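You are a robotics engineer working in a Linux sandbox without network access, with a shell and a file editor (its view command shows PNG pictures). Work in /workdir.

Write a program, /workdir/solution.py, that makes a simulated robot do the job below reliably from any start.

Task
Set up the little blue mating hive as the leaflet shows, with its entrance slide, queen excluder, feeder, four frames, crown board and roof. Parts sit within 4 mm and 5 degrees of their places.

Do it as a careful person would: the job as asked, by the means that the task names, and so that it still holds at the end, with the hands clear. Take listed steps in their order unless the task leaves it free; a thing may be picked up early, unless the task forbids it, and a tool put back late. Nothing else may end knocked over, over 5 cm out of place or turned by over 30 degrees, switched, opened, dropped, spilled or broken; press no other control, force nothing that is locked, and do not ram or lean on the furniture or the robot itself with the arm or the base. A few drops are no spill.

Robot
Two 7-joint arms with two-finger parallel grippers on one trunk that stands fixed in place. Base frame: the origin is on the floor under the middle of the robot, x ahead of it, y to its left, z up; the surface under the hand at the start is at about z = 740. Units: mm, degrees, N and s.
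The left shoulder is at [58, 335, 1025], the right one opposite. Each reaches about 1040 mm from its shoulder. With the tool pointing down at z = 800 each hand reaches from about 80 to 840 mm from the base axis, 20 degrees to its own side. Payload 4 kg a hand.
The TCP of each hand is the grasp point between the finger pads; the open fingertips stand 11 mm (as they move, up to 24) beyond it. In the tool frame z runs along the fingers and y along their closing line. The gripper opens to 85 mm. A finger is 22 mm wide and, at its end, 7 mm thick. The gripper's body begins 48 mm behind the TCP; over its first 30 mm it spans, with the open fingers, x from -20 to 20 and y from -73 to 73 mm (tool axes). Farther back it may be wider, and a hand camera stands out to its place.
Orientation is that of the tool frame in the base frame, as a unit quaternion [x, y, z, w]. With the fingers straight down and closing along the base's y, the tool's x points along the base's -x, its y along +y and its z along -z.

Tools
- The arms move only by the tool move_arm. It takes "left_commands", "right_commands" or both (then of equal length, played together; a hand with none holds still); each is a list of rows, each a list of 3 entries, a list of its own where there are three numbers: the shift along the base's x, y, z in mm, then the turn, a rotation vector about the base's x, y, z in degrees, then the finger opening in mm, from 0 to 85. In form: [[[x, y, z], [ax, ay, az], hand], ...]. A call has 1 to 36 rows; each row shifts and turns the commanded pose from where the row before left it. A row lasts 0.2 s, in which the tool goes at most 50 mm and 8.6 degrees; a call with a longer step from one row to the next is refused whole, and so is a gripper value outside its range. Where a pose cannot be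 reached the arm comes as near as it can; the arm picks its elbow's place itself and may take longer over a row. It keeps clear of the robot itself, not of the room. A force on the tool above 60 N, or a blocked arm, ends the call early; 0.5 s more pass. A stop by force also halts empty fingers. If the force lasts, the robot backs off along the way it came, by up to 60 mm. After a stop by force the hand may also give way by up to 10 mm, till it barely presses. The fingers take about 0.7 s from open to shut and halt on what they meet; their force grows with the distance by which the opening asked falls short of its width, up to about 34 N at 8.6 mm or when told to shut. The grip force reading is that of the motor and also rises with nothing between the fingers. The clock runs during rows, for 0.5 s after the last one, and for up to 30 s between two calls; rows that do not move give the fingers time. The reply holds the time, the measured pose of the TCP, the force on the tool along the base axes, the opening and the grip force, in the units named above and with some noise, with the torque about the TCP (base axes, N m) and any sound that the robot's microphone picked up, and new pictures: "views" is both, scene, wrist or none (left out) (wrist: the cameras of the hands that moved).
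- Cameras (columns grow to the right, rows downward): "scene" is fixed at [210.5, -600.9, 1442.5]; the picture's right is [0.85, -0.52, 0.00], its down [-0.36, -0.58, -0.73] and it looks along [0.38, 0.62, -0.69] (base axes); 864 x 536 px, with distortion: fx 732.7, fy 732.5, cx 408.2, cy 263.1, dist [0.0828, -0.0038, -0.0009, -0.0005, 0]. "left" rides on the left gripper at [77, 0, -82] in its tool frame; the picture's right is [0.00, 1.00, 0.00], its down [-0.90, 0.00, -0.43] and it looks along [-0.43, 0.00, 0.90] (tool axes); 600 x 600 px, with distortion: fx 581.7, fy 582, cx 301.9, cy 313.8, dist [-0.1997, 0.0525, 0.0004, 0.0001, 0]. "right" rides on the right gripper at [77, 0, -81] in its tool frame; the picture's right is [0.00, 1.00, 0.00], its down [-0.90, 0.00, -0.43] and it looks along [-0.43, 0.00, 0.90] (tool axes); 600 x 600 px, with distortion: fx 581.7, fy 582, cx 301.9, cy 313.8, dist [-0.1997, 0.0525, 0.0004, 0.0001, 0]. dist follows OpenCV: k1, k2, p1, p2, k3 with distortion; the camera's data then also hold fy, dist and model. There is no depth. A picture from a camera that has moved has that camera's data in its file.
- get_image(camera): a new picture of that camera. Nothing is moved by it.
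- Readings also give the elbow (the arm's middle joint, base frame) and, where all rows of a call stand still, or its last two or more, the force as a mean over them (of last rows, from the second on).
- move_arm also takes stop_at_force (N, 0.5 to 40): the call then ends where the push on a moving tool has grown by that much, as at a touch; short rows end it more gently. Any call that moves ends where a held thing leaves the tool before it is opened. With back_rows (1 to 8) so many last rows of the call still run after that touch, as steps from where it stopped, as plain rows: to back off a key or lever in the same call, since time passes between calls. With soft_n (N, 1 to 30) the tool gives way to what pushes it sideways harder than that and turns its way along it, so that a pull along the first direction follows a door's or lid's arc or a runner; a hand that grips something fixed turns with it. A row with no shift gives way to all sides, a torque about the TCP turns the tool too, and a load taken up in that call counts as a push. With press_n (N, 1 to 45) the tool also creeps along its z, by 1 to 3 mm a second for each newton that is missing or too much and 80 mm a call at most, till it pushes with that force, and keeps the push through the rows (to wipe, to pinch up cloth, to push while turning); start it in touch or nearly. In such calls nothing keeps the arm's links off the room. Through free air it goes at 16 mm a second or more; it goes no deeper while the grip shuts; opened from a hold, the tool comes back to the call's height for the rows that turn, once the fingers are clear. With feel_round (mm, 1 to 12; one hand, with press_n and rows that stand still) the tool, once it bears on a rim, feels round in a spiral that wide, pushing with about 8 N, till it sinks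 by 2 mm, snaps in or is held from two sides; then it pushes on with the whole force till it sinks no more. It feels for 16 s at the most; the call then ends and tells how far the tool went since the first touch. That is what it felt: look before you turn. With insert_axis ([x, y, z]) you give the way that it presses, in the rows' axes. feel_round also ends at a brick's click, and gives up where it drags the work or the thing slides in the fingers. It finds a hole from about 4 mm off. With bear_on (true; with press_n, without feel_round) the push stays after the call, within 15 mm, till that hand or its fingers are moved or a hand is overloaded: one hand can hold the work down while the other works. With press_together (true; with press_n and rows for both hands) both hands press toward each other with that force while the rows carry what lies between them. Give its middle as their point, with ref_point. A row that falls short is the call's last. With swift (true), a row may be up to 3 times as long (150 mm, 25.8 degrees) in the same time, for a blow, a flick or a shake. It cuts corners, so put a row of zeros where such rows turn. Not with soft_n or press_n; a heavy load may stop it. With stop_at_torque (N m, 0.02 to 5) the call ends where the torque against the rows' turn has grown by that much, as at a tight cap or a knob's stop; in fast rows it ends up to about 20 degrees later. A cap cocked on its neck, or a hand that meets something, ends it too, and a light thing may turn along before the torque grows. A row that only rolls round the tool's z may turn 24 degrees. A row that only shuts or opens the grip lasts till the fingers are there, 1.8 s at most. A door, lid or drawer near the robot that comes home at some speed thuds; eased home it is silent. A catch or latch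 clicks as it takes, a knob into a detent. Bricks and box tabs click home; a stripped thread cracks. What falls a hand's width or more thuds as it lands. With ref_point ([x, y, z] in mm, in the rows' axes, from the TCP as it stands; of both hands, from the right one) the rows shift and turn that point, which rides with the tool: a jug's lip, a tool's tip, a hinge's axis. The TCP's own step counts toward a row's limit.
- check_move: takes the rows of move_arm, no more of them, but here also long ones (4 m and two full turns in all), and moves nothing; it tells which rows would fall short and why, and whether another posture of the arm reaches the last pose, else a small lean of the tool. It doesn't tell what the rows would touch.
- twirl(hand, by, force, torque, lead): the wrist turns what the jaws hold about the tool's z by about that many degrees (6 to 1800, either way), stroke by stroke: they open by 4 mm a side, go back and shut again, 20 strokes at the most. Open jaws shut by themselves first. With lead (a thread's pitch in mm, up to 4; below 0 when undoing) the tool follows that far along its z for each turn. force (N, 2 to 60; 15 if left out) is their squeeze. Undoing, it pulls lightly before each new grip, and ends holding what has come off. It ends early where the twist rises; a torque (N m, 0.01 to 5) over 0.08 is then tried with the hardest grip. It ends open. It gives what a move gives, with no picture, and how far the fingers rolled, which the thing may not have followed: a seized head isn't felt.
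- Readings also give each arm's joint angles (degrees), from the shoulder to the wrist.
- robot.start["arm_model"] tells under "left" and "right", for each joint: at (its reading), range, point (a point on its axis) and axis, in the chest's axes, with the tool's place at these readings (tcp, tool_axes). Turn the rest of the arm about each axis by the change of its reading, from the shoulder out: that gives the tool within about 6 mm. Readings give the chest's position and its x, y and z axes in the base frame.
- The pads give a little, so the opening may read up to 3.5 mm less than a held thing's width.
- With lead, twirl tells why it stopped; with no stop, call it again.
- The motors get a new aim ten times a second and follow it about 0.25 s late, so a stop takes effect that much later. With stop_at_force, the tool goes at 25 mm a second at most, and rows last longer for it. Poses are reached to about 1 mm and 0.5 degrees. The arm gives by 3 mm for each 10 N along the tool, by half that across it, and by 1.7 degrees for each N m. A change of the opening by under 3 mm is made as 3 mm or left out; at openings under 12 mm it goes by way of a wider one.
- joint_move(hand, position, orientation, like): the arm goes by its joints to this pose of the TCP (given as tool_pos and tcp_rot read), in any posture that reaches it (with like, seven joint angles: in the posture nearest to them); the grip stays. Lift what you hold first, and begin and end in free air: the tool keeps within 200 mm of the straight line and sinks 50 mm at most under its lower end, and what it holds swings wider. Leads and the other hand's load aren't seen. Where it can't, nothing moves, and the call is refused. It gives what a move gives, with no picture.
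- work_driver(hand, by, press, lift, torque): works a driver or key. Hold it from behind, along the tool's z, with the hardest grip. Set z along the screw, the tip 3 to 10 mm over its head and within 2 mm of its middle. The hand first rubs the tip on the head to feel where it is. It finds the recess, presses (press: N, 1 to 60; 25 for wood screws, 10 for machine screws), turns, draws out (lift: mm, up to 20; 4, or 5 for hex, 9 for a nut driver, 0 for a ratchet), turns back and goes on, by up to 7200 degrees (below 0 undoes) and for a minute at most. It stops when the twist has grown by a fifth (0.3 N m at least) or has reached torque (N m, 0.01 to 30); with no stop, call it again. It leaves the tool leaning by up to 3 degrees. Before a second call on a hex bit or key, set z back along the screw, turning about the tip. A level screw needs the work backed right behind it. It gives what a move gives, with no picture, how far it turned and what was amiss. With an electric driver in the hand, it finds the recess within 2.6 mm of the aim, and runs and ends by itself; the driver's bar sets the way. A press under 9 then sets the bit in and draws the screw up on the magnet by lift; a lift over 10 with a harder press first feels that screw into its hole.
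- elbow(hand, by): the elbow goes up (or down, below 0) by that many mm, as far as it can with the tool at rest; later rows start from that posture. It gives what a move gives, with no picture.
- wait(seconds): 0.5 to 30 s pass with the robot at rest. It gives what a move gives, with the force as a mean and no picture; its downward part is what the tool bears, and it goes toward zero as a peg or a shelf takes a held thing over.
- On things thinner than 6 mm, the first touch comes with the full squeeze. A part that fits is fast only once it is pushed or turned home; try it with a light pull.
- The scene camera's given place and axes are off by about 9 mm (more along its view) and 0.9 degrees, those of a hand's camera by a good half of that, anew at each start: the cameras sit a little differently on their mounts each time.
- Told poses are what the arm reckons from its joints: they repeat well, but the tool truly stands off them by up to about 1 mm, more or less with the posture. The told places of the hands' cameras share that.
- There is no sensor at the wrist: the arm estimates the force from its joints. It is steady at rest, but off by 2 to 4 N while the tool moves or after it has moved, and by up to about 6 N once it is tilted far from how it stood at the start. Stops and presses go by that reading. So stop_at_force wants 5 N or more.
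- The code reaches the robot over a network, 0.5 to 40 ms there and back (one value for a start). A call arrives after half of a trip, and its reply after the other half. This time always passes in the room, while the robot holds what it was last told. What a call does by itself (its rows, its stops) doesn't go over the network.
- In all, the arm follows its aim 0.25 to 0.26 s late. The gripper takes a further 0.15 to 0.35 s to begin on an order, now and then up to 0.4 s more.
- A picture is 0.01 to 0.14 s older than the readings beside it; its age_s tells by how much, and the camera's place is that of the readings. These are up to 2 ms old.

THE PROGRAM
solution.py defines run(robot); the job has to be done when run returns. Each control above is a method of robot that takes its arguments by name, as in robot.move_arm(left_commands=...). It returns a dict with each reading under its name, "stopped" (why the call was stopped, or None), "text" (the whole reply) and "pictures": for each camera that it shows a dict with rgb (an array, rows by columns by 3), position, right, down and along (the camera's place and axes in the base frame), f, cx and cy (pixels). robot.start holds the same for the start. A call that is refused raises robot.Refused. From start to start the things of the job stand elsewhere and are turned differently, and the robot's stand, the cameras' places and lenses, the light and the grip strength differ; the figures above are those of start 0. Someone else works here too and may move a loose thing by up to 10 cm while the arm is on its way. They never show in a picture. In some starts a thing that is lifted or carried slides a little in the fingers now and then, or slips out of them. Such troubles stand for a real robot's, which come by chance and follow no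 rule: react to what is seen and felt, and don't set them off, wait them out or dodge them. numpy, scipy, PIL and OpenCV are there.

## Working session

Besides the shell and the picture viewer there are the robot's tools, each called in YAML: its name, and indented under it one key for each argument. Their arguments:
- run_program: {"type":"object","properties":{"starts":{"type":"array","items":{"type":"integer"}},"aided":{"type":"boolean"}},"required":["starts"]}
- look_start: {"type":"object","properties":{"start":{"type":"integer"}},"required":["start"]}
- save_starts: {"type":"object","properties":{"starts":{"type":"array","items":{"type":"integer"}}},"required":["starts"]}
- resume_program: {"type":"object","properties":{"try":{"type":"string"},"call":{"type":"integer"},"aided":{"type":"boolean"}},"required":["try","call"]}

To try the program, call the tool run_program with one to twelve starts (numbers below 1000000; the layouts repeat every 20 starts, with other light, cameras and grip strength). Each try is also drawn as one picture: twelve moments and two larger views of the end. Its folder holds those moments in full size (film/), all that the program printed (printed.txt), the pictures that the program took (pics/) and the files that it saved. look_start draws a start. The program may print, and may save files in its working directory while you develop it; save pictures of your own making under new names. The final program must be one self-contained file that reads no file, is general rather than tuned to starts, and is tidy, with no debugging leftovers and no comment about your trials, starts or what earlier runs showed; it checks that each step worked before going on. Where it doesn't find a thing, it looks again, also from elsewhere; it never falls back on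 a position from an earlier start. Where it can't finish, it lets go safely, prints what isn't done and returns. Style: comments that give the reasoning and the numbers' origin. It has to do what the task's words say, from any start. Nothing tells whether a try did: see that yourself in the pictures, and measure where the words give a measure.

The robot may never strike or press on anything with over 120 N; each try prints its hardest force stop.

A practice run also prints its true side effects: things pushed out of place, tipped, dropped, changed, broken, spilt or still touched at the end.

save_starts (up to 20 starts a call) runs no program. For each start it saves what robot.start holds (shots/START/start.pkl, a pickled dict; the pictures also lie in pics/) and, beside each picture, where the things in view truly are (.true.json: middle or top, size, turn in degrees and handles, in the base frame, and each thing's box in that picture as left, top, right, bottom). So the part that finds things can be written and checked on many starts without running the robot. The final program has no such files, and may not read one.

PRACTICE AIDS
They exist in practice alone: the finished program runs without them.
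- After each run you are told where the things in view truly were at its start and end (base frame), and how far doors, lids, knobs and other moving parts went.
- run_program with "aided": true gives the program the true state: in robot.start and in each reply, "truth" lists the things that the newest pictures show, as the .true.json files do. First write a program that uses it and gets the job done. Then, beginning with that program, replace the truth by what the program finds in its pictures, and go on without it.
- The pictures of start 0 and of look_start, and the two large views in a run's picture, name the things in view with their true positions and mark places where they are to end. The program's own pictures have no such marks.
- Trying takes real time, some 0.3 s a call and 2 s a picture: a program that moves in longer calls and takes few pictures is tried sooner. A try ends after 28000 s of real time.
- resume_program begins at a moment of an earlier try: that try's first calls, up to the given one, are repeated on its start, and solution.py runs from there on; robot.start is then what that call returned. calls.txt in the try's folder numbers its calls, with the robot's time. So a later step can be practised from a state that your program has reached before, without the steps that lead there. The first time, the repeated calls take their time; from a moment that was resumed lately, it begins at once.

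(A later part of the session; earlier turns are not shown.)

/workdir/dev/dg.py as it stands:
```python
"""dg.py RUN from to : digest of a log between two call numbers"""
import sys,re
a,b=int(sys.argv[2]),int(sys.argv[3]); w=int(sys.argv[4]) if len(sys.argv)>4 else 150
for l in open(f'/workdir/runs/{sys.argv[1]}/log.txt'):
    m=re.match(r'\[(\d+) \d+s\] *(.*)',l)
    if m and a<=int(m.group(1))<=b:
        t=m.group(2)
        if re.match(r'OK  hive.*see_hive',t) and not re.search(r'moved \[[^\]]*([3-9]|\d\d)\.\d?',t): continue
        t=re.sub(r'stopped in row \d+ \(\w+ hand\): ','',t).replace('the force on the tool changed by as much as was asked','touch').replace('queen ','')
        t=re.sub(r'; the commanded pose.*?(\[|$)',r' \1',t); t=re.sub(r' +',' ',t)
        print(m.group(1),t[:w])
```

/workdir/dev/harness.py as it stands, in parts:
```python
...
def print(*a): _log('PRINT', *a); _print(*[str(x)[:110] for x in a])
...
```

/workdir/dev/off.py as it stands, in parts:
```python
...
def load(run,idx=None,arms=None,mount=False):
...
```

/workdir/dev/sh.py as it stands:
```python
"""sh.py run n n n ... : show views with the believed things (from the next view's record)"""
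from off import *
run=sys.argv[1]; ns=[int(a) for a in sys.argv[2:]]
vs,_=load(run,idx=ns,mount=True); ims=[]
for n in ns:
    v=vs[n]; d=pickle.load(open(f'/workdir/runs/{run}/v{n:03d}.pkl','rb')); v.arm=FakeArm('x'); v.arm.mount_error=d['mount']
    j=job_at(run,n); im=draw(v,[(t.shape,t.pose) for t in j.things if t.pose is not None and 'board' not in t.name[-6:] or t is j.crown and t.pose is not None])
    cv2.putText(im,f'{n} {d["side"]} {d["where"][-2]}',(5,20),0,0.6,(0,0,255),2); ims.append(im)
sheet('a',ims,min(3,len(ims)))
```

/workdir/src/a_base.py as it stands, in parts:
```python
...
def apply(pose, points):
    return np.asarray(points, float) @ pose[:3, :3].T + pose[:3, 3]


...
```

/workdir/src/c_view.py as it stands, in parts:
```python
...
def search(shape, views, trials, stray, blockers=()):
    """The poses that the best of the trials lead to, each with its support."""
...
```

View /workdir/tmp/a.png

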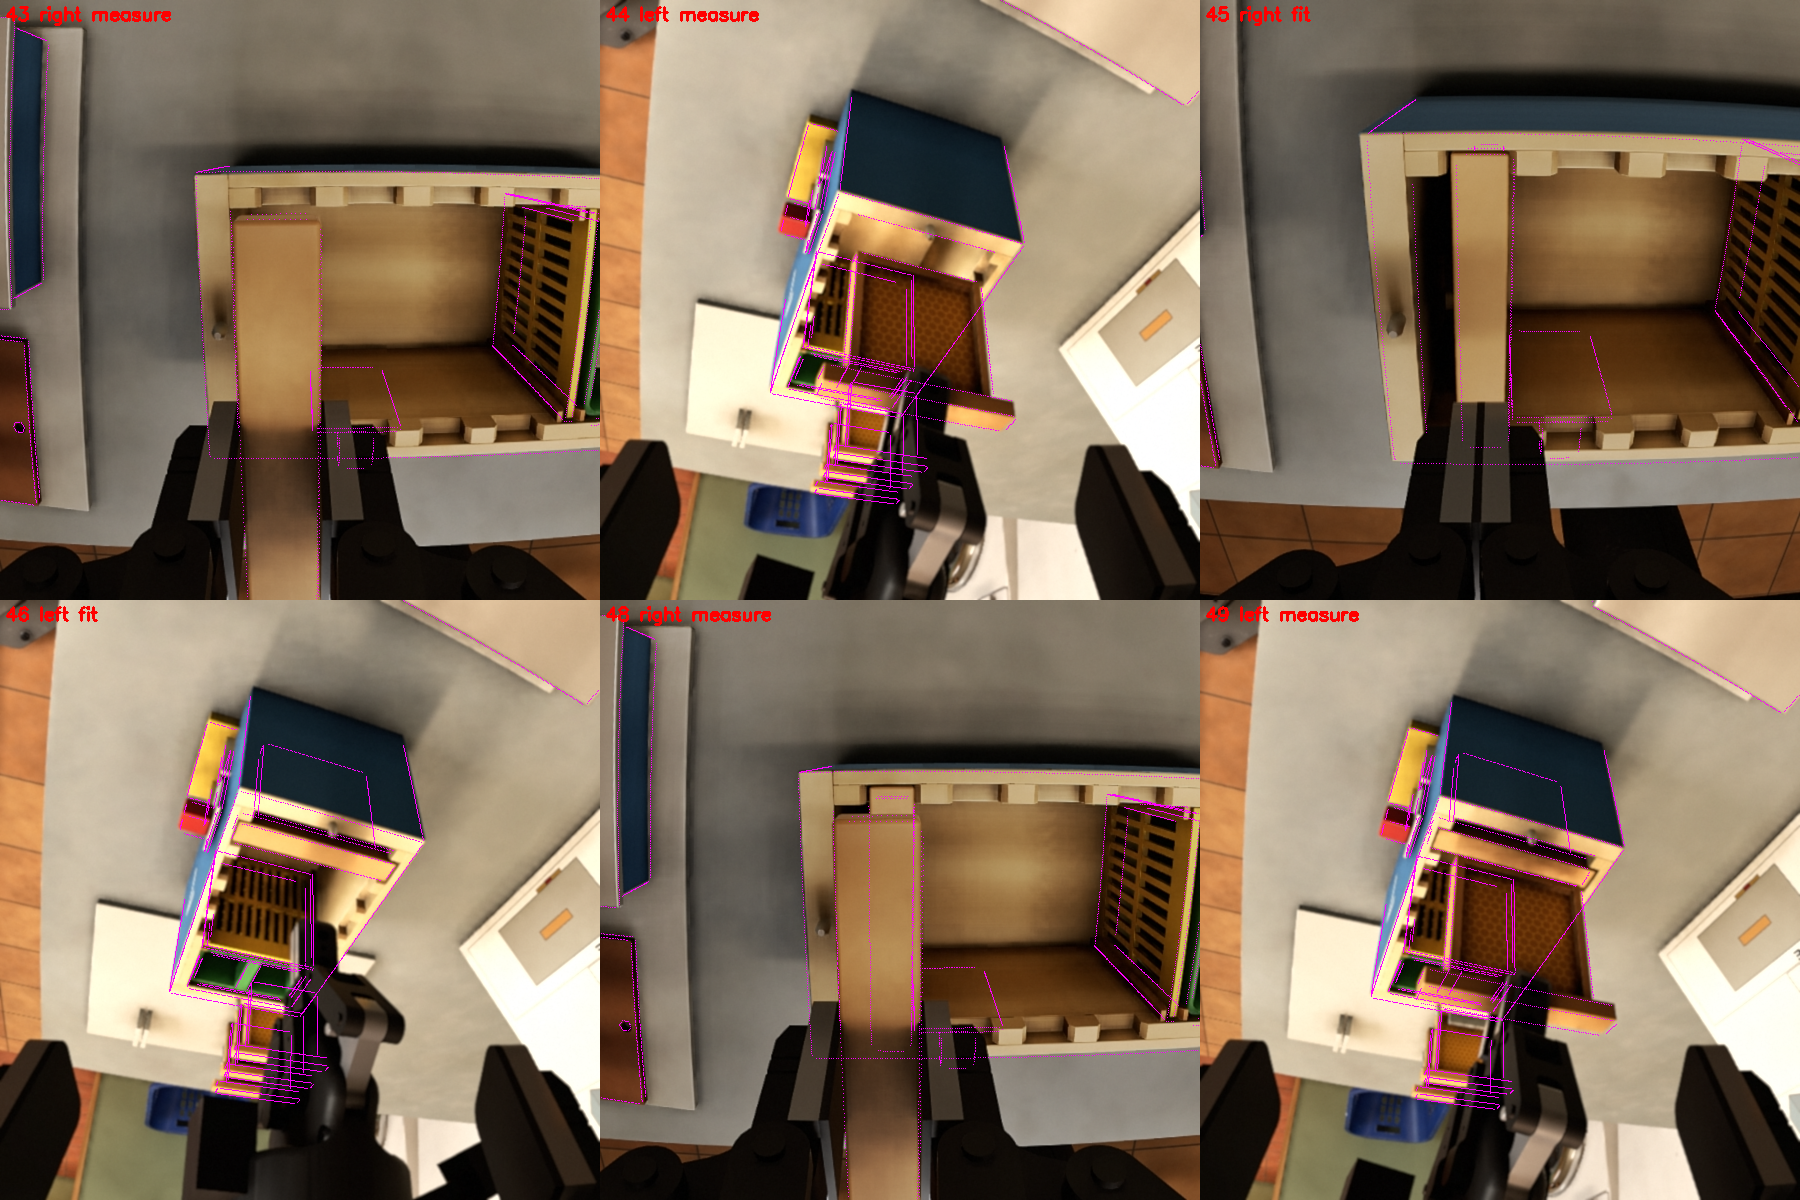

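```bash
cd /workdir && grep -h "check_seat .*SEATED" runs/016_*/log.txt runs/021_*/log.txt runs/015_*/log.txt | python3 -c "
import sys,re,numpy as np,collections
from scipy.spatial.transform import Rotation as R
D=collections.defaultdict(list)
top={'entrance slide':62,'queen excluder':95,'feeder':93,'frame':85,'crown board':6,'roof':46}
for l in sys.stdin:
    n=re.search(r'check_seat (.*) SEATED',l).group(1); v=re.findall(r'array\(\[(.*?)\]\)',l)
    if len(v)<2: continue
    t,r=[np.array(x.replace(',',' ').split(),float) for x in v[:2]]
    if np.linalg.norm(t)>25: continue
    p=t+R.from_rotvec(r,degrees=True).apply([0,0,top[n]])-[0,0,top[n]]
    D[n].append(np.r_[p,r])
np.set_printoptions(precision=1,suppress=True,linewidth=200)
for n,a in D.items():
    a=np.array(a); print(n,len(a),'mean',a.mean(0),'sd',a.std(0),'max',np.abs(a).max(0))
    for x in a:
        if np.linalg.norm(x[:3])>2.6 or np.linalg.norm(x[3:])>3: print('    ',x)
"; ls runs/021_start17 | grep -v pkl; ls runs/021_start17/film; grep -E "^(26[4-9]|27[0-2]) " runs/021_start17/moves.txt | cut -c1-250; python3 dev/dg.py 021_start17 255 290; cat runs/021_start17/printed.txt | tail -30
```

```text
entrance slide 25 mean [ 0.  -0.5  0.3  1.8 -0.  -0.2] sd [0.5 0.3 0.4 0.9 0.1 0.3] max [1.1 1.1 0.9 4.1 0.4 0.8]
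     [-0.4 -0.6  0.1  4.1  0.   0.2]
     [ 0.3 -0.6  0.7  3.5 -0.1 -0.5]
queen excluder 24 mean [-0.4 -0.   0.   0.  -0.   0. ] sd [1.2 1.4 0.9 0.1 0.7 0.3] max [5.6 4.3 2.6 0.3 2.1 0.7]
     [-0.9  4.3  0.6  0.  -0.6  0.3]
     [-5.6  3.1 -2.6  0.   0.1 -0. ]
     [ 0.5 -2.7  0.8 -0.1  0.2 -0.1]
feeder 22 mean [ 0.3 -0.1 -0.2  0.1  0.4 -0.1] sd [0.6 0.6 0.4 0.5 0.4 0.4] max [1.5 1.2 1.4 1.7 1.  1.2]
frame 90 mean [-0.  -0.5  1.  -0.   0.3  0. ] sd [0.5 1.2 0.4 0.2 2.  0.2] max [1.5 5.  2.  0.7 4.3 0.6]
     [-0.2  1.3 -0.   0.1 -3.2  0.1]
     [ 0.4 -3.5  0.6  0.2 -2.6 -0.5]
     [-0.4 -1.5  2.  -0.4 -3.2  0. ]
     [-0.4  0.8  0.6 -0.   3.3 -0.6]
     [ 0.1 -3.6  0.7 -0.  -2.6 -0. ]
     [ 0.2 -5.   0.6 -0.1  4.2 -0.2]
     [-0.  -0.8  0.9 -0.2  4.1 -0.1]
     [-0.8 -4.8  1.2 -0.1  4.2 -0.2]
     [-0.3 -1.5  1.  -0.1  4.  -0.2]
     [ 0.2  0.3  0.9  0.3 -3.4  0.3]
     [-0.6 -2.5  1.5 -0.1  4.2  0.2]
     [-0.3 -2.2  1.8 -0.1  4.2  0.3]
     [ 0.8  1.   0.5  0.2 -3.6  0.4]
     [-0.8 -0.5  0.9 -0.2  4.3  0. ]
     [-0.4 -2.1  1.1 -0.3  4.   0. ]
     [-0.2 -4.8  1.  -0.1  3.8  0.1]
crown board 16 mean [-0.4 -0.1 -0.1 -0.2  0.1  0.1] sd [0.7 0.6 0.3 0.3 0.4 0.3] max [1.3 1.5 0.9 1.2 1.4 1. ]
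roof 14 mean [-0.5 -0.5 -0.7 -0.   0.  -0. ] sd [0.8 1.  0.4 0.3 0.2 0.3] max [1.8 3.  1.5 0.6 0.4 0.5]
     [ 0.9 -3.  -1.5 -0.  -0.2 -0.5]
calls.txt
film
film.png
log.txt
moves.txt
pics
printed.txt
solution.py
00_0s.png
01_34s.png
02_56s.png
03_97s.png
04_145s.png
05_174s.png
06_225s.png
07_278s.png
08_351s.png
09_471s.png
10_551s.png
11_685s.png
264 t520.0 right [ 478.9 -213.2  866.7] J[14, 29, -2, 104, 2, 46, -16] dJ2 F[-1.8  0.8 -0.6] open 38.0 jaw 38 ['shut_on', 'feel_to', '_move']  
265 t521.4 right [ 478.5 -213.3  848.2] J[14, 31, -2, 105, 2, 43, -16] dJ2 F[-2.8  1.1  1. ] open 38.0 jaw 38 ['shut_on', 'feel_to', '_move']  
266 t522.7 right [ 478.4 -213.3  848.3] J[14, 31, -2, 105, 2, 43, -17] dJ2 F[-2.1  0.8  0.7] open 16.1 jaw 0 ['shut_on', 'grip', '_move']  
267 t524.0 right [ 478.1 -212.8  878.4] J[14, 28, -2, 104, 1, 48, -17] dJ2 F[-2.5  0.6  2.1] open 16.1 jaw 0 ['fetch', 'take', '_move']  
268 t525.3 right [ 478.1 -213.   962.4] J[14, 22, -2, 96, 1, 62, -16] dJ2 F[-3.1 -0.7  1.2] open 16.1 jaw 0 ['go', 'travel', '_move']  
269 t528.1 right [ 478.5 -213.1  982.3] J[14, 20, -2, 94, 1, 66, -16] dJ2 F[-1.6  1.6  2.2] open 0.0 jaw 0 ['set_in', 'go', 'travel']  
270 t529.2 right [ 478.5 -213.1  982.3] J[14, 20, -2, 94, 1, 66, -16] dJ2 F[-1.4  1.7  2.2] open 16.1 jaw 16 ['recover', 'grip', '_move']  
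271 t533.9 right [ 457.9 -144.7 1057.5] J[8, 20, -25, 82, 8, 79, 70] dJ25 F[0.7 0.  1.2] open 85.1 jaw 85.0 ['go', 'travel', '_move']  
256 OK frame (453.5 128.3 761.8 y-94.9 l1.2) 0.94/0.73 moved [ 2.2 -0.7 0.8] [-0.2 -1.1 0.3] v53 check_seat
256 check_seat frame SEATED=True [(array([ 2.3, -1.1, 0.8]), array([-0.2, -1.1, 0.3]))] 0.2cpu
256 choose_grip frame right grip[15] w16 at [ 0. 0. 100.8] z[0.0, 0.0, -1.0] lean 0 0.1cpu
258 OK frame (478.6 -213.0 747.4 y-89.5 l0.1) 0.93/0.96 moved [-0.1 -0.4 -0. ] [ 0. -0. 0.] v54 last_look
266 shut_on frame opening 16.1 F[-2.1 0.8 0.7] 0.0cpu
268 FORCED DROP frame (478.5 -212.8 861.6 y-89.9 l0.3) hive (450.8 85.8 740.0 y-95.2 l0.0)
269 TEXT heard: thud, thud, thud
269 PRINT Trying again: the right arm was stopped: the held thing left the tool (forced)
276 OK frame (479.3 -262.8 747.0 y-89.6 l0.1) 0.97/0.99 moved [-0.6 -0.1 -0.3] [ 0.1 0.1 -0. ] v57 take_stock
276 find frame
282 no frame (474.8 -199.5 863.3 y-98.9 l5.3) 0.31/0.22 moved [-13.3 -4.4 -18.3] [ 4.9 0.1 -9. ] v60 find
282 no frame (478.0 -261.9 748.0 y90.4 l0.0) 0.88/0.89 moved [ 49.3 -2. -133.4] [ 0.2 -0.5 -179.7] v60 find
282 no frame (478.0 -261.9 748.0 y90.4 l0.0) 0.88/0.89 moved [ 49.3 -2. -133.4] [ 0.2 -0.5 -179.7] v60 find
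282 no frame (478.0 -261.9 748.0 y90.4 l0.0) 0.88/0.89 moved [ 49.3 -2. -133.4] [ 0.2 -0.5 -179.7] v60 find
282 no frame (478.0 -261.9 748.0 y90.4 l0.0) 0.88/0.89 moved [ 49.3 -2. -133.4] [ 0.2 -0.5 -179.7] v60 spot
282 no frame (479.0 -257.2 820.3 y-89.6 l173.2) 0.70/0.98 moved [ 44.4 -0.6 -61.2] [179.5 0.5 10.8] v60 spot
282 no frame (478.1 -260.7 750.3 y91.4 l1.1) 0.65/0.96 moved [ 48.1 -1.9 -131.1] [ -0.9 -1.9 -178.7] v60 spot
282 no frame (483.0 -260.6 750.5 y-89.7 l2.8) 0.64/0.91 moved [ 48. 3. -130.9] [2.2 1. 0.1] v60 spot
282 no frame (475.7 -254.9 821.5 y-69.0 l168.8) 0.61/0.76 moved [ 42.1 -3.9 -59.9] [-174.4 -32.2 -17.1] v60 spot
282 no frame (488.1 -249.0 835.4 y90.3 l164.2) 0.61/0.52 moved [ 36.2 8.7 -46.1] [ -0.4 164.1 -0.2] v60 spot
282 no frame (249.6 -134.7 748.0 y179.7 l0.0) 0.71/0.19 moved [ -78.4 -230.2 -132.3] [ -0.2 -0.4 -90.4] v60 spot
282 no frame (249.6 -134.7 748.0 y-0.2 l0.0) 0.69/0.19 moved [ -78.4 -230.2 -132.3] [-0.4 0.2 89.6] v60 spot
282 no frame (281.9 -209.9 820.7 y-0.1 l153.1) 0.69/0.19 moved [ -3.3 -197.5 -59.7] [108.5 111.2 -19. ] v60 spot
288 no frame (481.6 -240.2 909.5 y-82.1 l14.8) 0.31/0.08 moved [27.3 2.6 28. ] [ -5.7 -13.9 7. ] v63 find
288 no frame (478.3 -262.0 748.0 y90.4 l0.0) 0.77/0.96 moved [ 49.4 -1.7 -133.4] [ 0.2 -0.5 -179.7] v63 spot
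288 no frame (478.5 -269.7 747.8 y90.4 l4.8) 0.75/0.89 moved [ 57. -1.5 -133.6] [ 7.7 -1.2 -179.6] v63 spot
288 no frame (476.7 -259.5 751.3 y-89.9 l0.6) 0.73/0.88 moved [ 46.8 -3.2 -130.1] [-0.6 0.5 0. ] v63 spot
288 no frame (479.5 -262.4 750.0 y-89.7 l0.5) 0.63/1.00 moved [ 49.7 -0.5 -131.4] [-0.6 -0.5 0.2] v63 spot
288 no frame (477.5 -259.1 749.3 y90.1 l2.3) 0.62/0.93 moved [ 46.5 -2.5 -132.1] [ 3.2 1.6 180. ] v63 spot
288 no frame (479.1 11.5 748.0 y124.5 l0.0) 0.67/0.10 moved [-224.1 -0.3 -134. ] [ 0. -0.5 -145.6] v63 spot
288 no frame (469.5 0.4 748.1 y105.2 l0.0) 0.63/0.10 moved [-213. -10. -133.8] [ 0.1 -0.5 -164.9] v63 spot
288 no frame (492.4 21.8 748.0 y144.4 l0.0) 0.64/0.04 moved [-234.4 12.9 -134.1] [ -0.1 -0.4 -125.7] v63 spot
288 no frame (474.5 29.5 748.0 y81.5 l0.0) 0.60/0.06 moved [-242.2 -4.9 -134. ] [ -0.2 0.4 171.3] v63 spot
290 swing_to right True 0.0cpu
Trying again: the right arm was stopped: the held thing left the tool (forced)
Trying again: the right arm was stopped: the held thing left the tool (forced)
DEV dev stop in find
```

```bash
cd /workdir && for r in 009 015 016; do python3 dev/ev.py $r 2>/dev/null | grep -E "==|SLIP" ; done | cut -c1-150; grep -H "FORCED DROP" runs/021_*/log.txt | sed 's/runs.021_//; s/.log.txt//' | cut -c1-150; python3 -c "import mujoco" 2>&1
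```

```text
== 015_start3
== 015_start5
== 015_start6
== 015_start8
== 016_start0
== 016_start1
== 016_start2
  SLIP [93 236s] ST entrance slide dt 34 moved [-222.  138.    7.] 0 ['line_up', 'settle', '_move'] stopped in row 1
== 016_start4
== 016_start5
== 016_start7
== 016_start9
== 016_start10
== 016_start11
== 016_start12
  SLIP [270 492s] S frame dt 4 moved [-70. 124. 121.] 0 ['go', 'travel', '_move'] stopped in row 13 (ri
  SLIP [450 815s] S roof dt 20 moved [-141. -269.  148.] 0 ['set_in', 'feel_to', '_move'] stopped in row 2
  SLIP [450 815s] P roof dt 20 moved [-141. -269.  148.] 0 ['set_in', 'feel_to', '_move'] stopped in row 2
== 016_start13
  SLIP [141 305s] S queen excluder dt 29 moved [-117.  364.   35.] 0 ['set_in', 'feel_to', '_move'] stopped in row 2
  SLIP [141 305s] P queen excluder dt 29 moved [-117.  364.   35.] 0 ['set_in', 'feel_to', '_move'] stopped in row 2
  SLIP [142 306s] S queen excluder dt 30 moved [-127.  333.   86.] 0 ['rest', 'travel', '_move'] stopped in row 2 (r
  SLIP [237 510s] S frame dt 5 moved [-100.  190.  120.] 0 ['go', 'travel', '_move'] stopped in row 18 (ri
  SLIP [354 720s] S frame dt 20 moved [-121.  327.   58.] 0 ['set_in', 'feel_to', '_move'] stopped in row 1
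  SLIP [354 720s] P frame dt 20 moved [-121.  327.   58.] 0 ['set_in', 'feel_to', '_move'] stopped in row 1
  SLIP [388 853s] S crown board dt 1 moved [-0.  1. 30.] 0 ['fetch', 'take', '_move'] stopped in row 4 (le
== 016_start14
  SLIP [291 517s] S frame dt 2 moved [ 0.  0. 30.] 0 ['fetch', 'take', '_move'] stopped in row 4 (ri
start1:[740 1161s] FORCED DROP frame (524.4 148.8 866.1 y89.8 l1.1) hive (540.6 107.0 740.0 y-89.6 l0.0)
start13:[131 296s] FORCED DROP queen excluder (532.4 -177.7 869.1 y-90.6 l3.6) hive (517.5 76.2 740.0 y-89.3 l0.0)
start13:[418 1005s] FORCED DROP frame (426.6 -224.0 850.0 y-69.8 l52.0) hive (516.4 79.2 740.0 y-89.9 l0.0)
start13:[482 1223s] FORCED DROP frame (282.3 -242.6 921.2 y173.7 l112.2) hive (515.3 78.3 740.0 y-90.0 l0.0)
start15:[124 281s] FORCED DROP queen excluder (479.4 -199.5 868.0 y-87.4 l2.8) hive (471.5 41.8 740.0 y-89.7 l0.0)
start15:[244 549s] FORCED DROP feeder (454.8 -39.0 865.5 y82.3 l0.4) hive (471.3 43.1 740.0 y-90.2 l0.0)
start15:[282 607s] FORCED DROP frame (493.7 -68.0 867.0 y-87.9 l1.3) hive (471.2 43.3 740.0 y-90.2 l0.0)
start16:[189 407s] FORCED DROP queen excluder (469.1 -204.9 868.1 y-88.7 l3.0) hive (470.1 17.1 740.0 y-90.2 l0.0)
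start17:[169 348s] FORCED DROP frame (447.5 85.1 867.4 y-92.4 l2.9) hive (450.2 85.6 740.0 y-95.0 l0.0)
start17:[268 525s] FORCED DROP frame (478.5 -212.8 861.6 y-89.9 l0.3) hive (450.8 85.8 740.0 y-95.2 l0.0)
start18:[120 286s] FORCED DROP queen excluder (524.1 -341.2 867.3 y-94.0 l2.1) hive (480.2 -3.5 740.0 y-89.4 l0.0)
start18:[556 1174s] FORCED DROP roof (574.6 268.0 812.6 y85.5 l0.3) hive (527.2 9.4 740.0 y-65.6 l0.0)
start19:[190 389s] FORCED DROP frame (608.4 1.2 868.2 y-87.8 l4.6) hive (585.7 109.4 740.0 y-91.2 l0.0)
start19:[270 504s] FORCED DROP frame (671.0 -212.1 857.6 y-88.9 l0.4) hive (584.4 109.7 740.0 y-91.2 l0.0)
start2:[123 295s] FORCED DROP queen excluder (471.2 -126.8 866.2 y-89.8 l1.6) hive (469.7 -24.3 740.0 y-90.0 l0.0)
start2:[173 380s] FORCED DROP feeder (418.9 -254.5 863.8 y88.7 l0.5) hive (468.5 0.3 740.0 y-88.9 l0.0)
start2:[237 500s] FORCED DROP frame (529.4 -164.7 866.9 y-90.2 l1.3) hive (467.9 1.0 740.0 y-88.8 l0.0)
start3:[129 296s] FORCED DROP queen excluder (472.7 -62.1 866.7 y-89.7 l1.0) hive (472.2 14.0 740.0 y-89.6 l0.0)
start3:[216 453s] FORCED DROP frame (503.6 -49.9 867.6 y-90.9 l2.1) hive (473.2 15.9 740.0 y-88.8 l0.0)
start5:[130 286s] FORCED DROP queen excluder (481.6 -164.4 867.5 y-87.8 l3.6) hive (500.5 4.6 740.0 y-89.8 l0.0)
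start5:[536 1111s] FORCED DROP frame (489.1 -63.3 867.2 y-88.7 l2.2) hive (500.3 5.4 740.0 y-89.9 l0.0)
start5:[564 1208s] FORCED DROP frame (532.4 -104.8 961.6 y84.6 l169.2) hive (500.3 5.4 740.0 y-89.9 l0.0)
start6:[126 286s] FORCED DROP queen excluder (529.1 -347.4 868.1 y-90.3 l2.6) hive (480.9 -14.1 740.0 y-89.2 l0.0)
start6:[219 486s] FORCED DROP feeder (481.6 -85.0 801.5 y90.2 l0.1) hive (481.0 -13.9 740.0 y-89.6 l0.0)
start6:[279 596s] FORCED DROP frame (511.2 -139.3 867.0 y-89.1 l2.0) hive (481.2 -13.0 740.0 y-90.0 l0.0)
start8:[130 330s] FORCED DROP queen excluder (584.0 -179.8 869.2 y-91.9 l3.6) hive (565.5 80.4 740.0 y-89.7 l0.0)
```

```bash
cd /workdir && python3 dev/dg.py 021_start5 125 760 175 | grep -v -E "^[0-9]+ no .*spot$" | grep -v "STOP.*touch" | head -170
```

```text
128 shut_on excluder opening 2.7 F[0. 0.8 0.3] 0.0cpu
130 FORCED DROP excluder (481.6 -164.4 867.5 y-87.8 l3.6) hive (500.5 4.6 740.0 y-89.8 l0.0)
131 TEXT heard: thud
131 PRINT Trying again: the right arm was stopped: the held thing left the tool (forced)
138 OK feeder (399.1 -186.2 747.8 y146.1 l0.1) 0.88/0.72 moved [ 1.1 0.3 -0.3] [ 0.1 -0.2 0.2] v32 take_stock
138 OK frame (510.3 -211.1 746.6 y-89.1 l0.5) 0.94/0.98 moved [-0.4 0.8 -1.6] [0.2 0. 0.9] v32 take_stock
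138 find excluder
144 no excluder (497.7 -162.0 844.6 y-98.8 l8.4) 0.44/0.26 moved [ 17.9 15.5 -22.3] [ 10.7 -3.4 -10.4] v35 find
144 no excluder (515.4 -99.5 748.0 y89.0 l0.1) 0.89/0.07 moved [ -45. 40.8 -117. ] [ 0.9 -5.4 177.2] v35 find
144 OK excluder (545.4 -128.2 746.4 y96.5 l90.4) 0.92/0.89 moved [ -15.4 70.1 -117.1] [ 70.3 -75.6 72.2] v35 find
150 OK excluder (545.3 -128.1 744.5 y92.1 l89.9) 0.90/0.82 moved [-1.9 0.3 0.1] [0. 0.5 2.4] v38 confirm
150 check_seat excluder SEATED=False [] 46.5cpu
150 choose_grip None 0.1cpu
150 choose_push right [ 523.9 -137.9 775.3] -> [ 533.6 -140.5 775.3] 1.9cpu
154 OK excluder (545.1 -128.7 744.0 y92.8 l90.0) 0.75/0.85 moved [-0.5 -0.5 0.2] [-0.1 -0.1 -1.2] v39 last_look
159 find excluder
166 OK excluder (549.5 -129.1 745.5 y92.1 l89.9) 0.92/0.90 moved [1.8 2.3 5.1] [-0.3 0.1 0.3] v42 find
172 swing_to right True 0.0cpu
174 OK excluder (549.7 -128.4 744.8 y93.3 l90.1) 0.89/0.83 moved [-0.6 0.7 -0.2] [ 0.1 -0.2 0.5] v45 confirm
174 choose_grip None 0.2cpu
174 choose_push None 3.1cpu
174 choose_grip None 0.1cpu
176 OK feeder (399.5 -185.9 747.8 y145.9 l0.0) 0.81/0.73 moved [-0.2 -0.5 0.1] [-0.1 0. -0.2] v46 last_look
184 shut_on feeder opening 10.0 F[ 0.2 -1.6 -0.8] 0.0cpu
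187 swing_to right True 0.0cpu
191 let_go feeder over seat -3.4 F [ 0.8 0.1 -3.5]
194 find feeder
200 OK feeder (365.2 -224.6 747.9 y145.6 l0.4) 0.93/0.74 moved [-1.3 0.5 -0.7] [0.2 0.4 0. ] v49 find
206 OK feeder (365.5 -224.3 747.7 y145.5 l0.5) 0.95/0.75 moved [-0.1 -0.4 -0.2] [-0.1 0.1 -0.1] v52 confirm
206 choose_grip None 0.1cpu
206 choose_push None 1.9cpu
206 choose_grip None 0.1cpu
208 OK frame (509.7 -210.8 746.7 y-89.2 l0.5) 0.88/0.98 moved [-0.3 -0.6 0.1] [ 0.1 -0. -0.1] v53 last_look
216 shut_on frame opening 15.9 F[ 1.3 -0.2 -0.6] 0.0cpu
222 let_go frame over seat -21.2 F [ 0.6 0.9 -0.4]
225 find frame
231 OK frame (344.8 -84.6 737.9 y-89.5 l0.1) 0.94/0.98 moved [ 1. 0.9 -1.9] [-0.1 0.5 -0.2] v56 find
237 OK frame (344.8 -84.2 738.5 y-89.5 l0.3) 0.98/0.98 moved [-0.4 -0. 0.6] [ 0.2 -0. 0. ] v59 confirm
237 choose_grip None 0.1cpu
237 choose_push right [ 526.7 -156.2 776.8] -> [ 533.8 -163.3 776.8] 1.0cpu
241 OK excluder (551.4 -129.5 745.1 y92.9 l90.0) 0.69/0.77 moved [ 0.1 -1.2 -1.7] [ 0.1 0.1 -0.2] v60 last_look
245 SHORT right [-3.2 4.9 -0.6] [-2.6, 54.9, -22.5, 81.8, 1.2, 56.9, 32.2] (array([ 9.4, 52.2, 0. , 82.2, -19.1, 59.1, 47.8]), np.float64(47.12371027260113)) ['fit', 'fetch', 'loo
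246 SHORT right [ 1.9 -3.5 -3.3] [-3.9, 51.9, -22.6, 77.9, 0.8, 63.8, 32.2] (array([ 8.4, 49. , 0. , 78.7, -18. , 65.9, 46.5]), np.float64(51.06174948227421)) ['fit', 'fetch', 'lo
246 find excluder
252 OK excluder (551.0 -151.5 748.0 y90.0 l89.7) 0.98/0.98 moved [ 0.9 -14.8 8.2] [-0.3 0.4 0. ] v63 find
258 OK excluder (551.2 -151.2 747.2 y90.4 l89.7) 0.94/0.98 moved [-0.7 0.5 -0.2] [-0.1 -0. 0.7] v66 confirm
258 choose_grip None 0.1cpu
258 choose_push None 0.1cpu
258 choose_grip None 0.1cpu
258 choose_push right [ 502.7 -153.2 776. ] -> [ 562.7 -153.2 776. ] 0.1cpu
262 OK excluder (551.0 -151.2 746.9 y94.1 l90.3) 0.81/0.98 moved [-0.3 0. 0.2] [-0.2 -0.5 -0.3] v67 last_look
267 find excluder
273 OK excluder (598.3 -151.2 747.8 y90.1 l89.9) 0.98/0.98 moved [ 1. 0.3 12.7] [-1.6 0.5 -0.8] v70 find
279 OK excluder (598.4 -151.7 747.2 y89.3 l89.8) 0.93/0.98 moved [-0.6 -0.4 -0.1] [-0. 0.1 -0.1] v73 confirm
279 choose_grip None 0.1cpu
279 choose_push right [ 549.9 -152.2 774.9] -> [ 569.2 -147. 774.9] 0.1cpu
283 OK excluder (598.6 -151.6 746.6 y89.1 l89.8) 0.76/0.96 moved [-0.6 0.2 -0.2] [-0.1 0. -0.1] v74 last_look
288 find excluder
294 OK excluder (609.5 -148.2 748.1 y88.4 l89.8) 0.97/0.99 moved [ 1.2 -1.9 8.4] [-0.5 0.1 -0.3] v77 find
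300 swing_to right True 0.0cpu
302 OK excluder (609.3 -148.0 746.6 y88.1 l89.8) 0.92/0.99 moved [-1.4 0.3 0.2] [ 0.1 0. -0. ] v80 confirm
302 choose_grip None 0.1cpu
302 choose_push right [ 567.8 -152.1 777.1] -> [ 576.4 -157.1 777.1] 0.2cpu
307 OK excluder (609.8 -148.4 746.9 y89.2 l89.9) 0.92/0.95 moved [ 0.2 -0.4 -0.5] [ 0.1 -0.1 0.2] v81 last_look
311 SHORT right [-3.6 3.7 0.1] [-9.6, 69.9, -52.9, 64.4, 34.0, 76.4, 114.8] (array([ 11.2, 58.7, 0. , 65.7, -13.5, 71. , 144.7]), np.float64(30.310155100024616)) ['fit', 'fetch', 
312 find excluder
314 swing_to right True 0.0cpu
320 OK excluder (613.0 -149.7 747.8 y89.5 l90.0) 0.98/0.99 moved [1.4 3.5 5.4] [-0.4 -0. 0. ] v84 find
326 OK excluder (613.0 -149.7 746.8 y89.1 l89.9) 0.92/0.99 moved [-1. 0.1 0.1] [-0. 0. -0.1] v87 confirm
326 choose_grip None 0.1cpu
326 choose_push None 0.0cpu
326 meeting (319.6 -57.5 935.8 y-74.4 l73.0) grip[14] w3 at [ 0. 0. 90.6] z[0.0, 0.0, -1.0] 0.3cpu
326 choose_grip excluder right grip[153] w86 at [12.2 0. 18. ] z[-1.0, 0.0, 0.0] lean 7 0.7cpu
330 OK excluder (612.6 -149.3 746.6 y94.3 l90.5) 0.95/0.92 moved [-0.2 0.4 0.4] [-0.1 -0.6 0. ] v88 last_look
340 SHORT right [ 3. 1.3 12.3] [10.2, 55.4, -22.4, 76.7, 30.0, 56.0, 137.5] (array([ 21.9, 53.7, 0. , 78.1, 8.3, 50.4, 152.1]), np.float64(22.926148515810183)) ['_shut_on', 'g', '
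342 SHORT right [ -4.2 -4.1 -16.2] [10.4, 52.3, -23.6, 75.7, 29.0, 60.5, 137.9] (array([ 22.6, 49. , 0. , 74.3, 7.2, 59.1, 153. ]), np.float64(21.97811988492515)) ['pick', '_shut_
342 PRINT Trying again: the grip on the excluder failed: the fingers hold 50.5 mm
348 OK frame (510.2 -260.4 747.1 y-90.1 l0.1) 0.90/0.98 moved [ 0.5 0.1 -1. ] [ 0.1 -0.3 -0. ] v91 take_stock
348 find excluder
354 OK excluder (614.1 -149.5 747.2 y92.1 l90.1) 0.98/0.99 moved [ 0.6 -0.3 -1.5] [1.8 0.3 0.2] v94 find
360 OK excluder (614.2 -149.3 746.7 y89.0 l89.7) 0.92/0.98 moved [-0.5 0.3 -0.1] [-0. 0.4 -0. ] v97 confirm
360 check_seat excluder SEATED=False [] 4.0cpu
360 choose_grip None 0.1cpu
360 choose_push None 0.0cpu
360 meeting (319.6 -57.5 935.8 y-74.4 l73.0) grip[14] w3 at [ 0. 0. 90.6] z[0.0, 0.0, -1.0] 0.3cpu
360 choose_grip excluder right grip[153] w86 at [12.2 0. 18. ] z[-1.0, 0.0, 0.0] lean 7 0.7cpu
364 OK excluder (614.1 -149.4 746.7 y94.8 l90.4) 0.95/0.93 moved [-0.1 -0.1 0.1] [ 0. -0.7 -0.1] v98 last_look
374 shut_on excluder opening 86.1 F[-0.5 0.6 2.5] 0.0cpu
375 meeting (319.6 -57.5 935.8 y-74.4 l73.0) grip[14] w3 at [ 0. 0. 90.6] z[0.0, 0.0, -1.0] 0.3cpu
378 swing_to left True 0.0cpu
381 OK excluder (319.7 -58.0 937.3 y-76.9 l72.6) 0.97/0.58 moved [ 1.5 -0.1 -0.4] [-0.6 0.5 -0.5] v100 <genexpr>
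389 shut_on excluder opening 2.7 F[-0.3 1.1 2.1] 0.0cpu
389 let_go excluder over seat 185.3 F [-0.2 0.8 -0.7]
398 OK excluder (502.0 -35.6 865.4 y-89.8 l0.5) 0.95/0.93 moved [ 0. 0.6 -0.1] [0.3 0.1 0.3] v102 <genexpr>
407 let_go excluder over seat 0.3 F [-2.7 0.1 4.3]
412 OK excluder (497.8 -36.3 752.8 y-89.9 l0.2) 0.95/0.57 moved [-0.2 -3.2 0.5] [ 0.2 0.2 -0.4] v104 check_seat
412 check_seat excluder SEATED=True [(array([ 0.2, -2.9, 0.8]), array([-0.1, 0.2, -0.1]))] 0.2cpu
412 choose_grip feeder right grip[34] w10 at [ 0. 0. 93.2] z[0.0, 0.0, -1.0] lean 1 0.1cpu
415 OK feeder (364.8 -224.1 747.9 y145.6 l0.4) 0.82/0.73 moved [0.8 0.2 0.2] [ 0.1 -0.1 0.2] v105 last_look
423 shut_on feeder opening 10.0 F[ 0.8 -1. -0.9] 0.0cpu
426 swing_to left True 0.0cpu
429 swing_to right True 0.0cpu
433 OK feeder (503.6 -67.5 866.8 y90.5 l1.8) 0.79/0.77 moved [-0.4 -2.4 1. ] [-1.8 -0.7 0.6] v107 <genexpr>
441 PRINT The feeder did not go home: touch 
445 OK feeder (500.5 -66.6 865.7 y90.3 l0.4) 0.76/0.73 moved [ 0.3 0. -0.3] [0.1 0.1 0.3] v109 <genexpr>
454 let_go feeder over seat 0.8 F [ 1.5 -1.4 1.1]
459 OK feeder (500.3 -67.4 751.8 y89.2 l0.6) 0.90/0.50 moved [-1.6 1. -1.1] [ 0. 0.7 -1.1] v111 check_seat
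459 check_seat feeder SEATED=True [(array([-0.6, 0.3, -0.2]), array([-0.2, 0.6, -0.9]))] 3.1cpu
459 choose_grip frame right grip[14] w16 at [ 0. 0. 100.8] z[0.0, 0.0, -1.0] lean 0 0.1cpu
461 OK frame (344.4 -84.5 738.6 y-89.4 l0.3) 0.92/0.96 moved [ 0.2 -0.4 0. ] [ 0. -0. 0.1] v112 last_look
469 shut_on frame opening 15.9 F[ 1.1 -1.2 -1.9] 0.0cpu
475 OK frame (500.0 79.9 866.0 y-90.2 l0.5) 0.92/0.90 moved [ 1.1 -0.3 0.5] [-0.5 0.3 -0.4] v114 <genexpr>
493 OK frame (500.8 76.2 761.8 y-89.9 l2.6) 0.90/0.66 moved [3.5 0.5 0.8] [ 0.2 -2.6 -0. ] v116 check_seat
493 check_seat frame SEATED=True [(array([4.8, 0.3, 0.8]), array([ 0.2, -2.6, -0. ]))] 2.1cpu
493 choose_grip frame right grip[15] w16 at [ 0. 0. 100.8] z[0.0, 0.0, -1.0] lean 0 0.1cpu
495 OK frame (510.5 -260.1 746.9 y-90.2 l0.3) 0.92/0.98 moved [-0.3 0.3 -0.3] [ 0.2 0.1 -0.1] v117 last_look
501 shut_on frame opening 15.9 F[ 0.8 0.7 -0.8] 0.0cpu
506 OK frame (499.8 49.6 866.0 y-89.9 l0.5) 0.89/0.97 moved [-0.1 -0.2 0.1] [-0.3 0.2 -0.2] v119 <genexpr>
524 OK frame (500.0 54.3 761.6 y-90.3 l2.6) 0.92/0.74 moved [-3.9 -0.2 0.6] [ 0. 2.6 -0.4] v121 check_seat
524 check_seat frame SEATED=True [(array([-4. , -0.3, 0.6]), array([ 0. , 2.6, -0.4]))] 2.1cpu
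524 choose_grip frame right grip[15] w16 at [ 0. 0. 100.8] z[0.0, 0.0, -1.0] lean 0 0.1cpu
526 OK frame (510.5 -310.5 747.4 y-90.2 l0.1) 0.89/0.98 moved [ 0.1 0.2 -0. ] [ 0. 0. -0.1] v122 last_look
534 shut_on frame opening 15.9 F[ 1.7 -0.6 -0.3] 0.0cpu
536 FORCED DROP frame (489.1 -63.3 867.2 y-88.7 l2.2) hive (500.3 5.4 740.0 y-89.9 l0.0)
537 TEXT heard: thud
537 PRINT Trying again: the right arm was stopped: the held thing left the tool (forced)
538 find frame
545 no frame (497.0 -31.4 859.6 y-90.4 l19.3) 0.49/0.82 moved [-12.2 7.6 -7.3] [ 5.1 -18.1 -1.4] v125 find
545 OK frame (622.8 -59.4 828.0 y90.5 l179.8) 0.91/0.99 moved [ 18.1 133.8 -34.8] [ -1.1 -179.2 -3.6] v125 find
551 OK frame (622.9 -59.0 828.0 y90.4 l180.0) 0.88/0.82 moved [ 0.4 0. -0.1] [0.2 0.1 0.1] v128 confirm
551 check_seat frame SEATED=False [] 37.1cpu
551 meeting (325.9 -336.2 906.2 y-4.2 l85.6) grip[14] w16 at [ 0. 0. 100.8] z[0.0, 0.0, -1.0] 0.3cpu
551 choose_grip frame right grip[177] w12 at [ 0. 0. -11.7] z[0.0, 0.0, 1.0] lean 0 2.2cpu
554 OK frame (623.3 -59.0 828.2 y90.6 l179.2) 0.94/0.78 moved [-0. 0.5 -0.2] [-0.7 -0. -0.2] v129 last_look
562 shut_on frame opening 11.9 F[ 0.6 -0.7 -1.1] 0.0cpu
563 meeting (325.9 -336.2 906.2 y-4.2 l85.6) grip[14] w16 at [ 0. 0. 100.8] z[0.0, 0.0, -1.0] 0.2cpu
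564 FORCED DROP frame (532.4 -104.8 961.6 y84.6 l169.2) hive (500.3 5.4 740.0 y-89.9 l0.0)
565 PRINT Trying again: the right arm was stopped: the held thing left the tool (forced)
566 find frame
572 no frame (511.0 -100.0 942.1 y90.0 l176.6) 0.61/0.39 moved [14.2 -1.2 21.1] [-9.3 5.2 -6. ] v132 find
572 OK frame (460.3 -106.9 804.2 y-90.0 l131.2) 0.97/1.00 moved [ 8.8 -25.1 166.2] [-70.7 18.4 163.8] v132 find
578 OK frame (460.7 -106.1 804.6 y-89.8 l131.3) 0.95/0.99 moved [-0.2 -0.3 -0.9] [ 0. -0.1 -0.1] v135 confirm
578 check_seat frame SEATED=False [] 34.6cpu
578 meeting (401.3 -370.7 829.9 y-31.1 l60.8) grip[14] w16 at [ 0. 0. 100.8] z[0.0, 0.0, -1.0] 0.2cpu
578 choose_grip frame right grip[132] w76 at [ 9. 0. 40.4] z[-0.98, 0.0, 0.17] lean 31 2.1cpu
582 OK frame (461.2 -106.7 804.2 y-89.6 l130.9) 0.91/0.99 moved [ 0.1 -0.5 0.7] [-0.1 0.4 -0.1] v136 last_look
590 shut_on frame opening 75.9 F[ 0.1 0.7 -0.7] 0.0cpu
591 meeting (401.3 -370.7 829.9 y-31.1 l60.8) grip[14] w16 at [ 0. 0. 100.8] z[0.0, 0.0, -1.0] 0.2cpu
598 OK frame (400.6 -370.0 830.4 y-30.3 l61.2) 0.95/0.99 moved [ 0.1 -0. 0.7] [ 0.2 -0.3 0.5] v138 <genexpr>
606 shut_on frame opening 15.9 F[ 0.2 -1.1 4.8] 0.0cpu
606 let_go frame over seat 69.4 F [ 0.8 0.1 -2.4]
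614 no frame (484.0 17.8 861.4 y-89.6 l12.3) 0.45/0.93 moved [ 1.4 -15.4 -5. ] [-11.9 0.1 0.1] v140 <genexpr>
614 no frame (478.6 19.8 864.1 y-90.4 l15.8) 0.47/0.95 moved [ -0.7 -20.9 -2.3] [-15.4 1.5 -0.4] v140 <genexpr>
614 no frame (466.2 17.5 871.3 y-89.9 l24.0) 0.52/0.93 moved [ 1.6 -33.4 4.8] [-23.7 -0.6 -0.2] v140 <genexpr>
614 PRINT Trying again: the frame was not seen in the hand
619 let_go frame over seat -15.8 F [-0.6 0.3 -1.6]
622 find frame
624 swing_to left True 0.0cpu
631 OK frame (319.8 -28.0 742.0 y-122.1 l14.4) 0.61/0.82 moved [ -1.6 -28.6 -3.4] [-2.7 14. -1.9] v143 find
637 no frame (318.1 -23.9 730.4 y-129.5 l23.8) 0.53/0.88 moved [ 0.3 -2.9 -12.1] [ 1.9 9.9 -6.4] v146 confirm
643 no frame (308.8 -15.4 722.7 y-107.0 l28.7) 0.59/0.83 moved [ 0. -14.8 -20.8] [-4.2 13.9 14.8] v149 find
643 OK frame (319.7 -6.6 745.3 y-109.0 l88.4) 0.98/0.99 moved [-18.3 -11.3 -1.9] [-10.4 73.4 12.7] v149 find
649 OK frame (320.3 -7.2 745.3 y-96.2 l88.3) 0.97/0.99 moved [0. 0.7 0.4] [ 0. -0.1 0.4] v152 confirm
649 check_seat frame SEATED=False [(array([ 26.2, -180.1, -15.7]), array([ 12.9, 87.6, -12.8]))] 44.2cpu
656 OK frame (498.0 76.9 763.1 y-89.9 l3.2) 0.82/0.68 moved [-0.5 -2.4 1.3] [-0.6 -0.6 0. ] v155 check_seat
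656 check_seat frame SEATED=True [(array([ 4.3, -2.1, 2.1]), array([-0.4, -3.2, 0. ]))] 4.5cpu
656 OK frame (500.9 55.5 761.7 y-90.6 l3.3) 0.79/0.81 moved [-1.3 1.1 -0. ] [-0.1 0.7 -0.2] v155 check_seat
656 check_seat frame SEATED=True [(array([-5.3, 0.8, 0.7]), array([-0. , 3.3, -0.6]))] 3.4cpu
656 meeting (401.3 -370.7 829.9 y149.0 l60.9) grip[14] w16 at [ 0. 0. 100.8] z[0.0, 0.0, -1.0] 0.2cpu
656 choose_grip frame right grip[67] w76 at [-11.9 0. 39.9] z[0.98, 0.0, 0.17] lean 12 1.9cpu
```

```bash
cd /workdir/dev && cat > tr.py <<'E'
"""tr.py RUN name n n n : truth of things at views"""
import pickle,sys
for n in sys.argv[3:]:
    d=pickle.load(open(f'/workdir/runs/{sys.argv[1]}/v{int(n):03d}.pkl','rb')); t=d['truth']
    print(n,d['side'],d['where'][-2],'tcp',d['pose'][:3,3].round(1),'open',d['opening'])
    for cam,v in ((t or {}).items() if isinstance(t,dict) else [('x',t or [])]):
        for x in (v['things'] if isinstance(v,dict) else v):
            if any(k in x['name'] for k in sys.argv[2].split(',')): print('   ',x['name'],x['centre'],'yaw',x.get('yaw'),'tilt',x.get('tilt'))
E
python3 tr.py 021_start5 frame 137 138 139 140; python3 sh.py 021_start5 137 138 139 140 141 142;  grep -E "^(60[4-9]|61[0-5]) " ../runs/021_start5/moves.txt | cut -c1-200
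```

```text
137 left hand_over tcp [ 316.3 -269.5  903.3] open 38.1
    foundation frame [500.0, 82.0, 806.0] yaw -90.0 tilt 0
    foundation frame [500.0, 51.0, 806.0] yaw -90.0 tilt 0
    foundation frame [375.0, -340.0, 852.0] yaw -30.0 tilt 61
    foundation frame [510.0, -361.0, 792.0] yaw -90.0 tilt 0
138 right hand_over tcp [ 382.1 -345.7  857.3] open 75.9
    foundation frame [500.0, 82.0, 806.0] yaw -90.0 tilt 0
    foundation frame [500.0, 51.0, 806.0] yaw -90.0 tilt 0
    foundation frame [375.0, -340.0, 852.0] yaw -30.0 tilt 61
    foundation frame [510.0, -361.0, 792.0] yaw -90.0 tilt 0
139 left measure tcp [500.1  19.  967. ] open 18.1
    foundation frame [500.0, 82.0, 806.0] yaw -90.0 tilt 0
    foundation frame [500.0, 51.0, 806.0] yaw -90.0 tilt 0
    foundation frame [485.0, 31.0, 917.0] yaw -97.0 tilt 29
    foundation frame [510.0, -361.0, 792.0] yaw -90.0 tilt 0
140 right measure tcp [ 451.5 -121.6 1034. ] open 85.3
    foundation frame [500.0, 82.0, 806.0] yaw -90.0 tilt 0
    foundation frame [500.0, 51.0, 806.0] yaw -90.0 tilt 0
    foundation frame [485.0, 31.0, 917.0] yaw -97.0 tilt 29
    foundation frame [510.0, -361.0, 792.0] yaw -90.0 tilt 0
604 t1316.8 left [ 332.7 -290.5  887.5] J[52, 52, -38, 110, 137, 58, -56] dJ38 F[-0.4  0.1  3.6] open 38.1 jaw 38 ['shut_on', 'feel_to', '_move']  
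605 t1318.1 left [ 343.6 -302.8  878.9] J[52, 54, -37, 107, 137, 58, -56] dJ37 F[-0.1 -0.3  3.9] open 38.1 jaw 38 ['shut_on', 'feel_to', '_move']  
606 t1319.8 left [ 343.7 -302.8  879. ] J[52, 54, -37, 107, 137, 58, -56] dJ37 F[ 0.2 -1.1  4.8] open 15.9 jaw 0 ['shut_on', 'grip', '_move']  
607 t1321.0 right [ 382.  -345.7  857.3] J[-8, 44, 11, 94, -18, 82, -20] dJ11 F[ 1.5  0.4 -2.8] open 85.3 jaw 85 ['let_go', 'grip', '_move']  
608 t1322.5 right [ 395.4 -355.6  876.4] J[-9, 44, 12, 90, -18, 87, -20] dJ12 F[ 1.5  0.7 -2.4] open 85.3 jaw 85 ['_letgo', 'let_go', '_move']  
609 t1324.1 right [ 413.1 -368.2  902.9] J[-10, 44, 12, 84, -17, 93, -21] dJ12 F[ 1.   0.6 -2.1] open 85.3 jaw 85 ['_letgo', 'let_go', '_move']  
610 t1331.9 left [524.9  96.1 973.2] J[22, 35, -34, 85, 48, 76, 84] dJ34 F[-0.2 -1.4 -2. ] open 18.1 jaw 0 ['go', 'travel', '_move']  
611 t1334.4 left [500.1  19.  967. ] J[11, 44, -49, 71, 32, 79, 122] dJ49 F[-1.2  0.8 -2.7] open 18.1 jaw 0 ['go', 'travel', '_move']  
612 t1339.1 right [ 451.5 -121.6 1034. ] J[29, 9, 18, 105, -29, 56, -107] dJ18 F[ 0.5  1.1 -1.1] open 85.3 jaw 85.0 ['go', 'travel', '_move']  
615 t1354.4 right [ 400.4 -469.7 1050.2] J[-2, 9, 24, 97, -4, 75, 27] dJ24 F[ 1.3 -0.3 -1.9] open 85.3 jaw 85.0 ['rest', 'travel', '_move']  
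```

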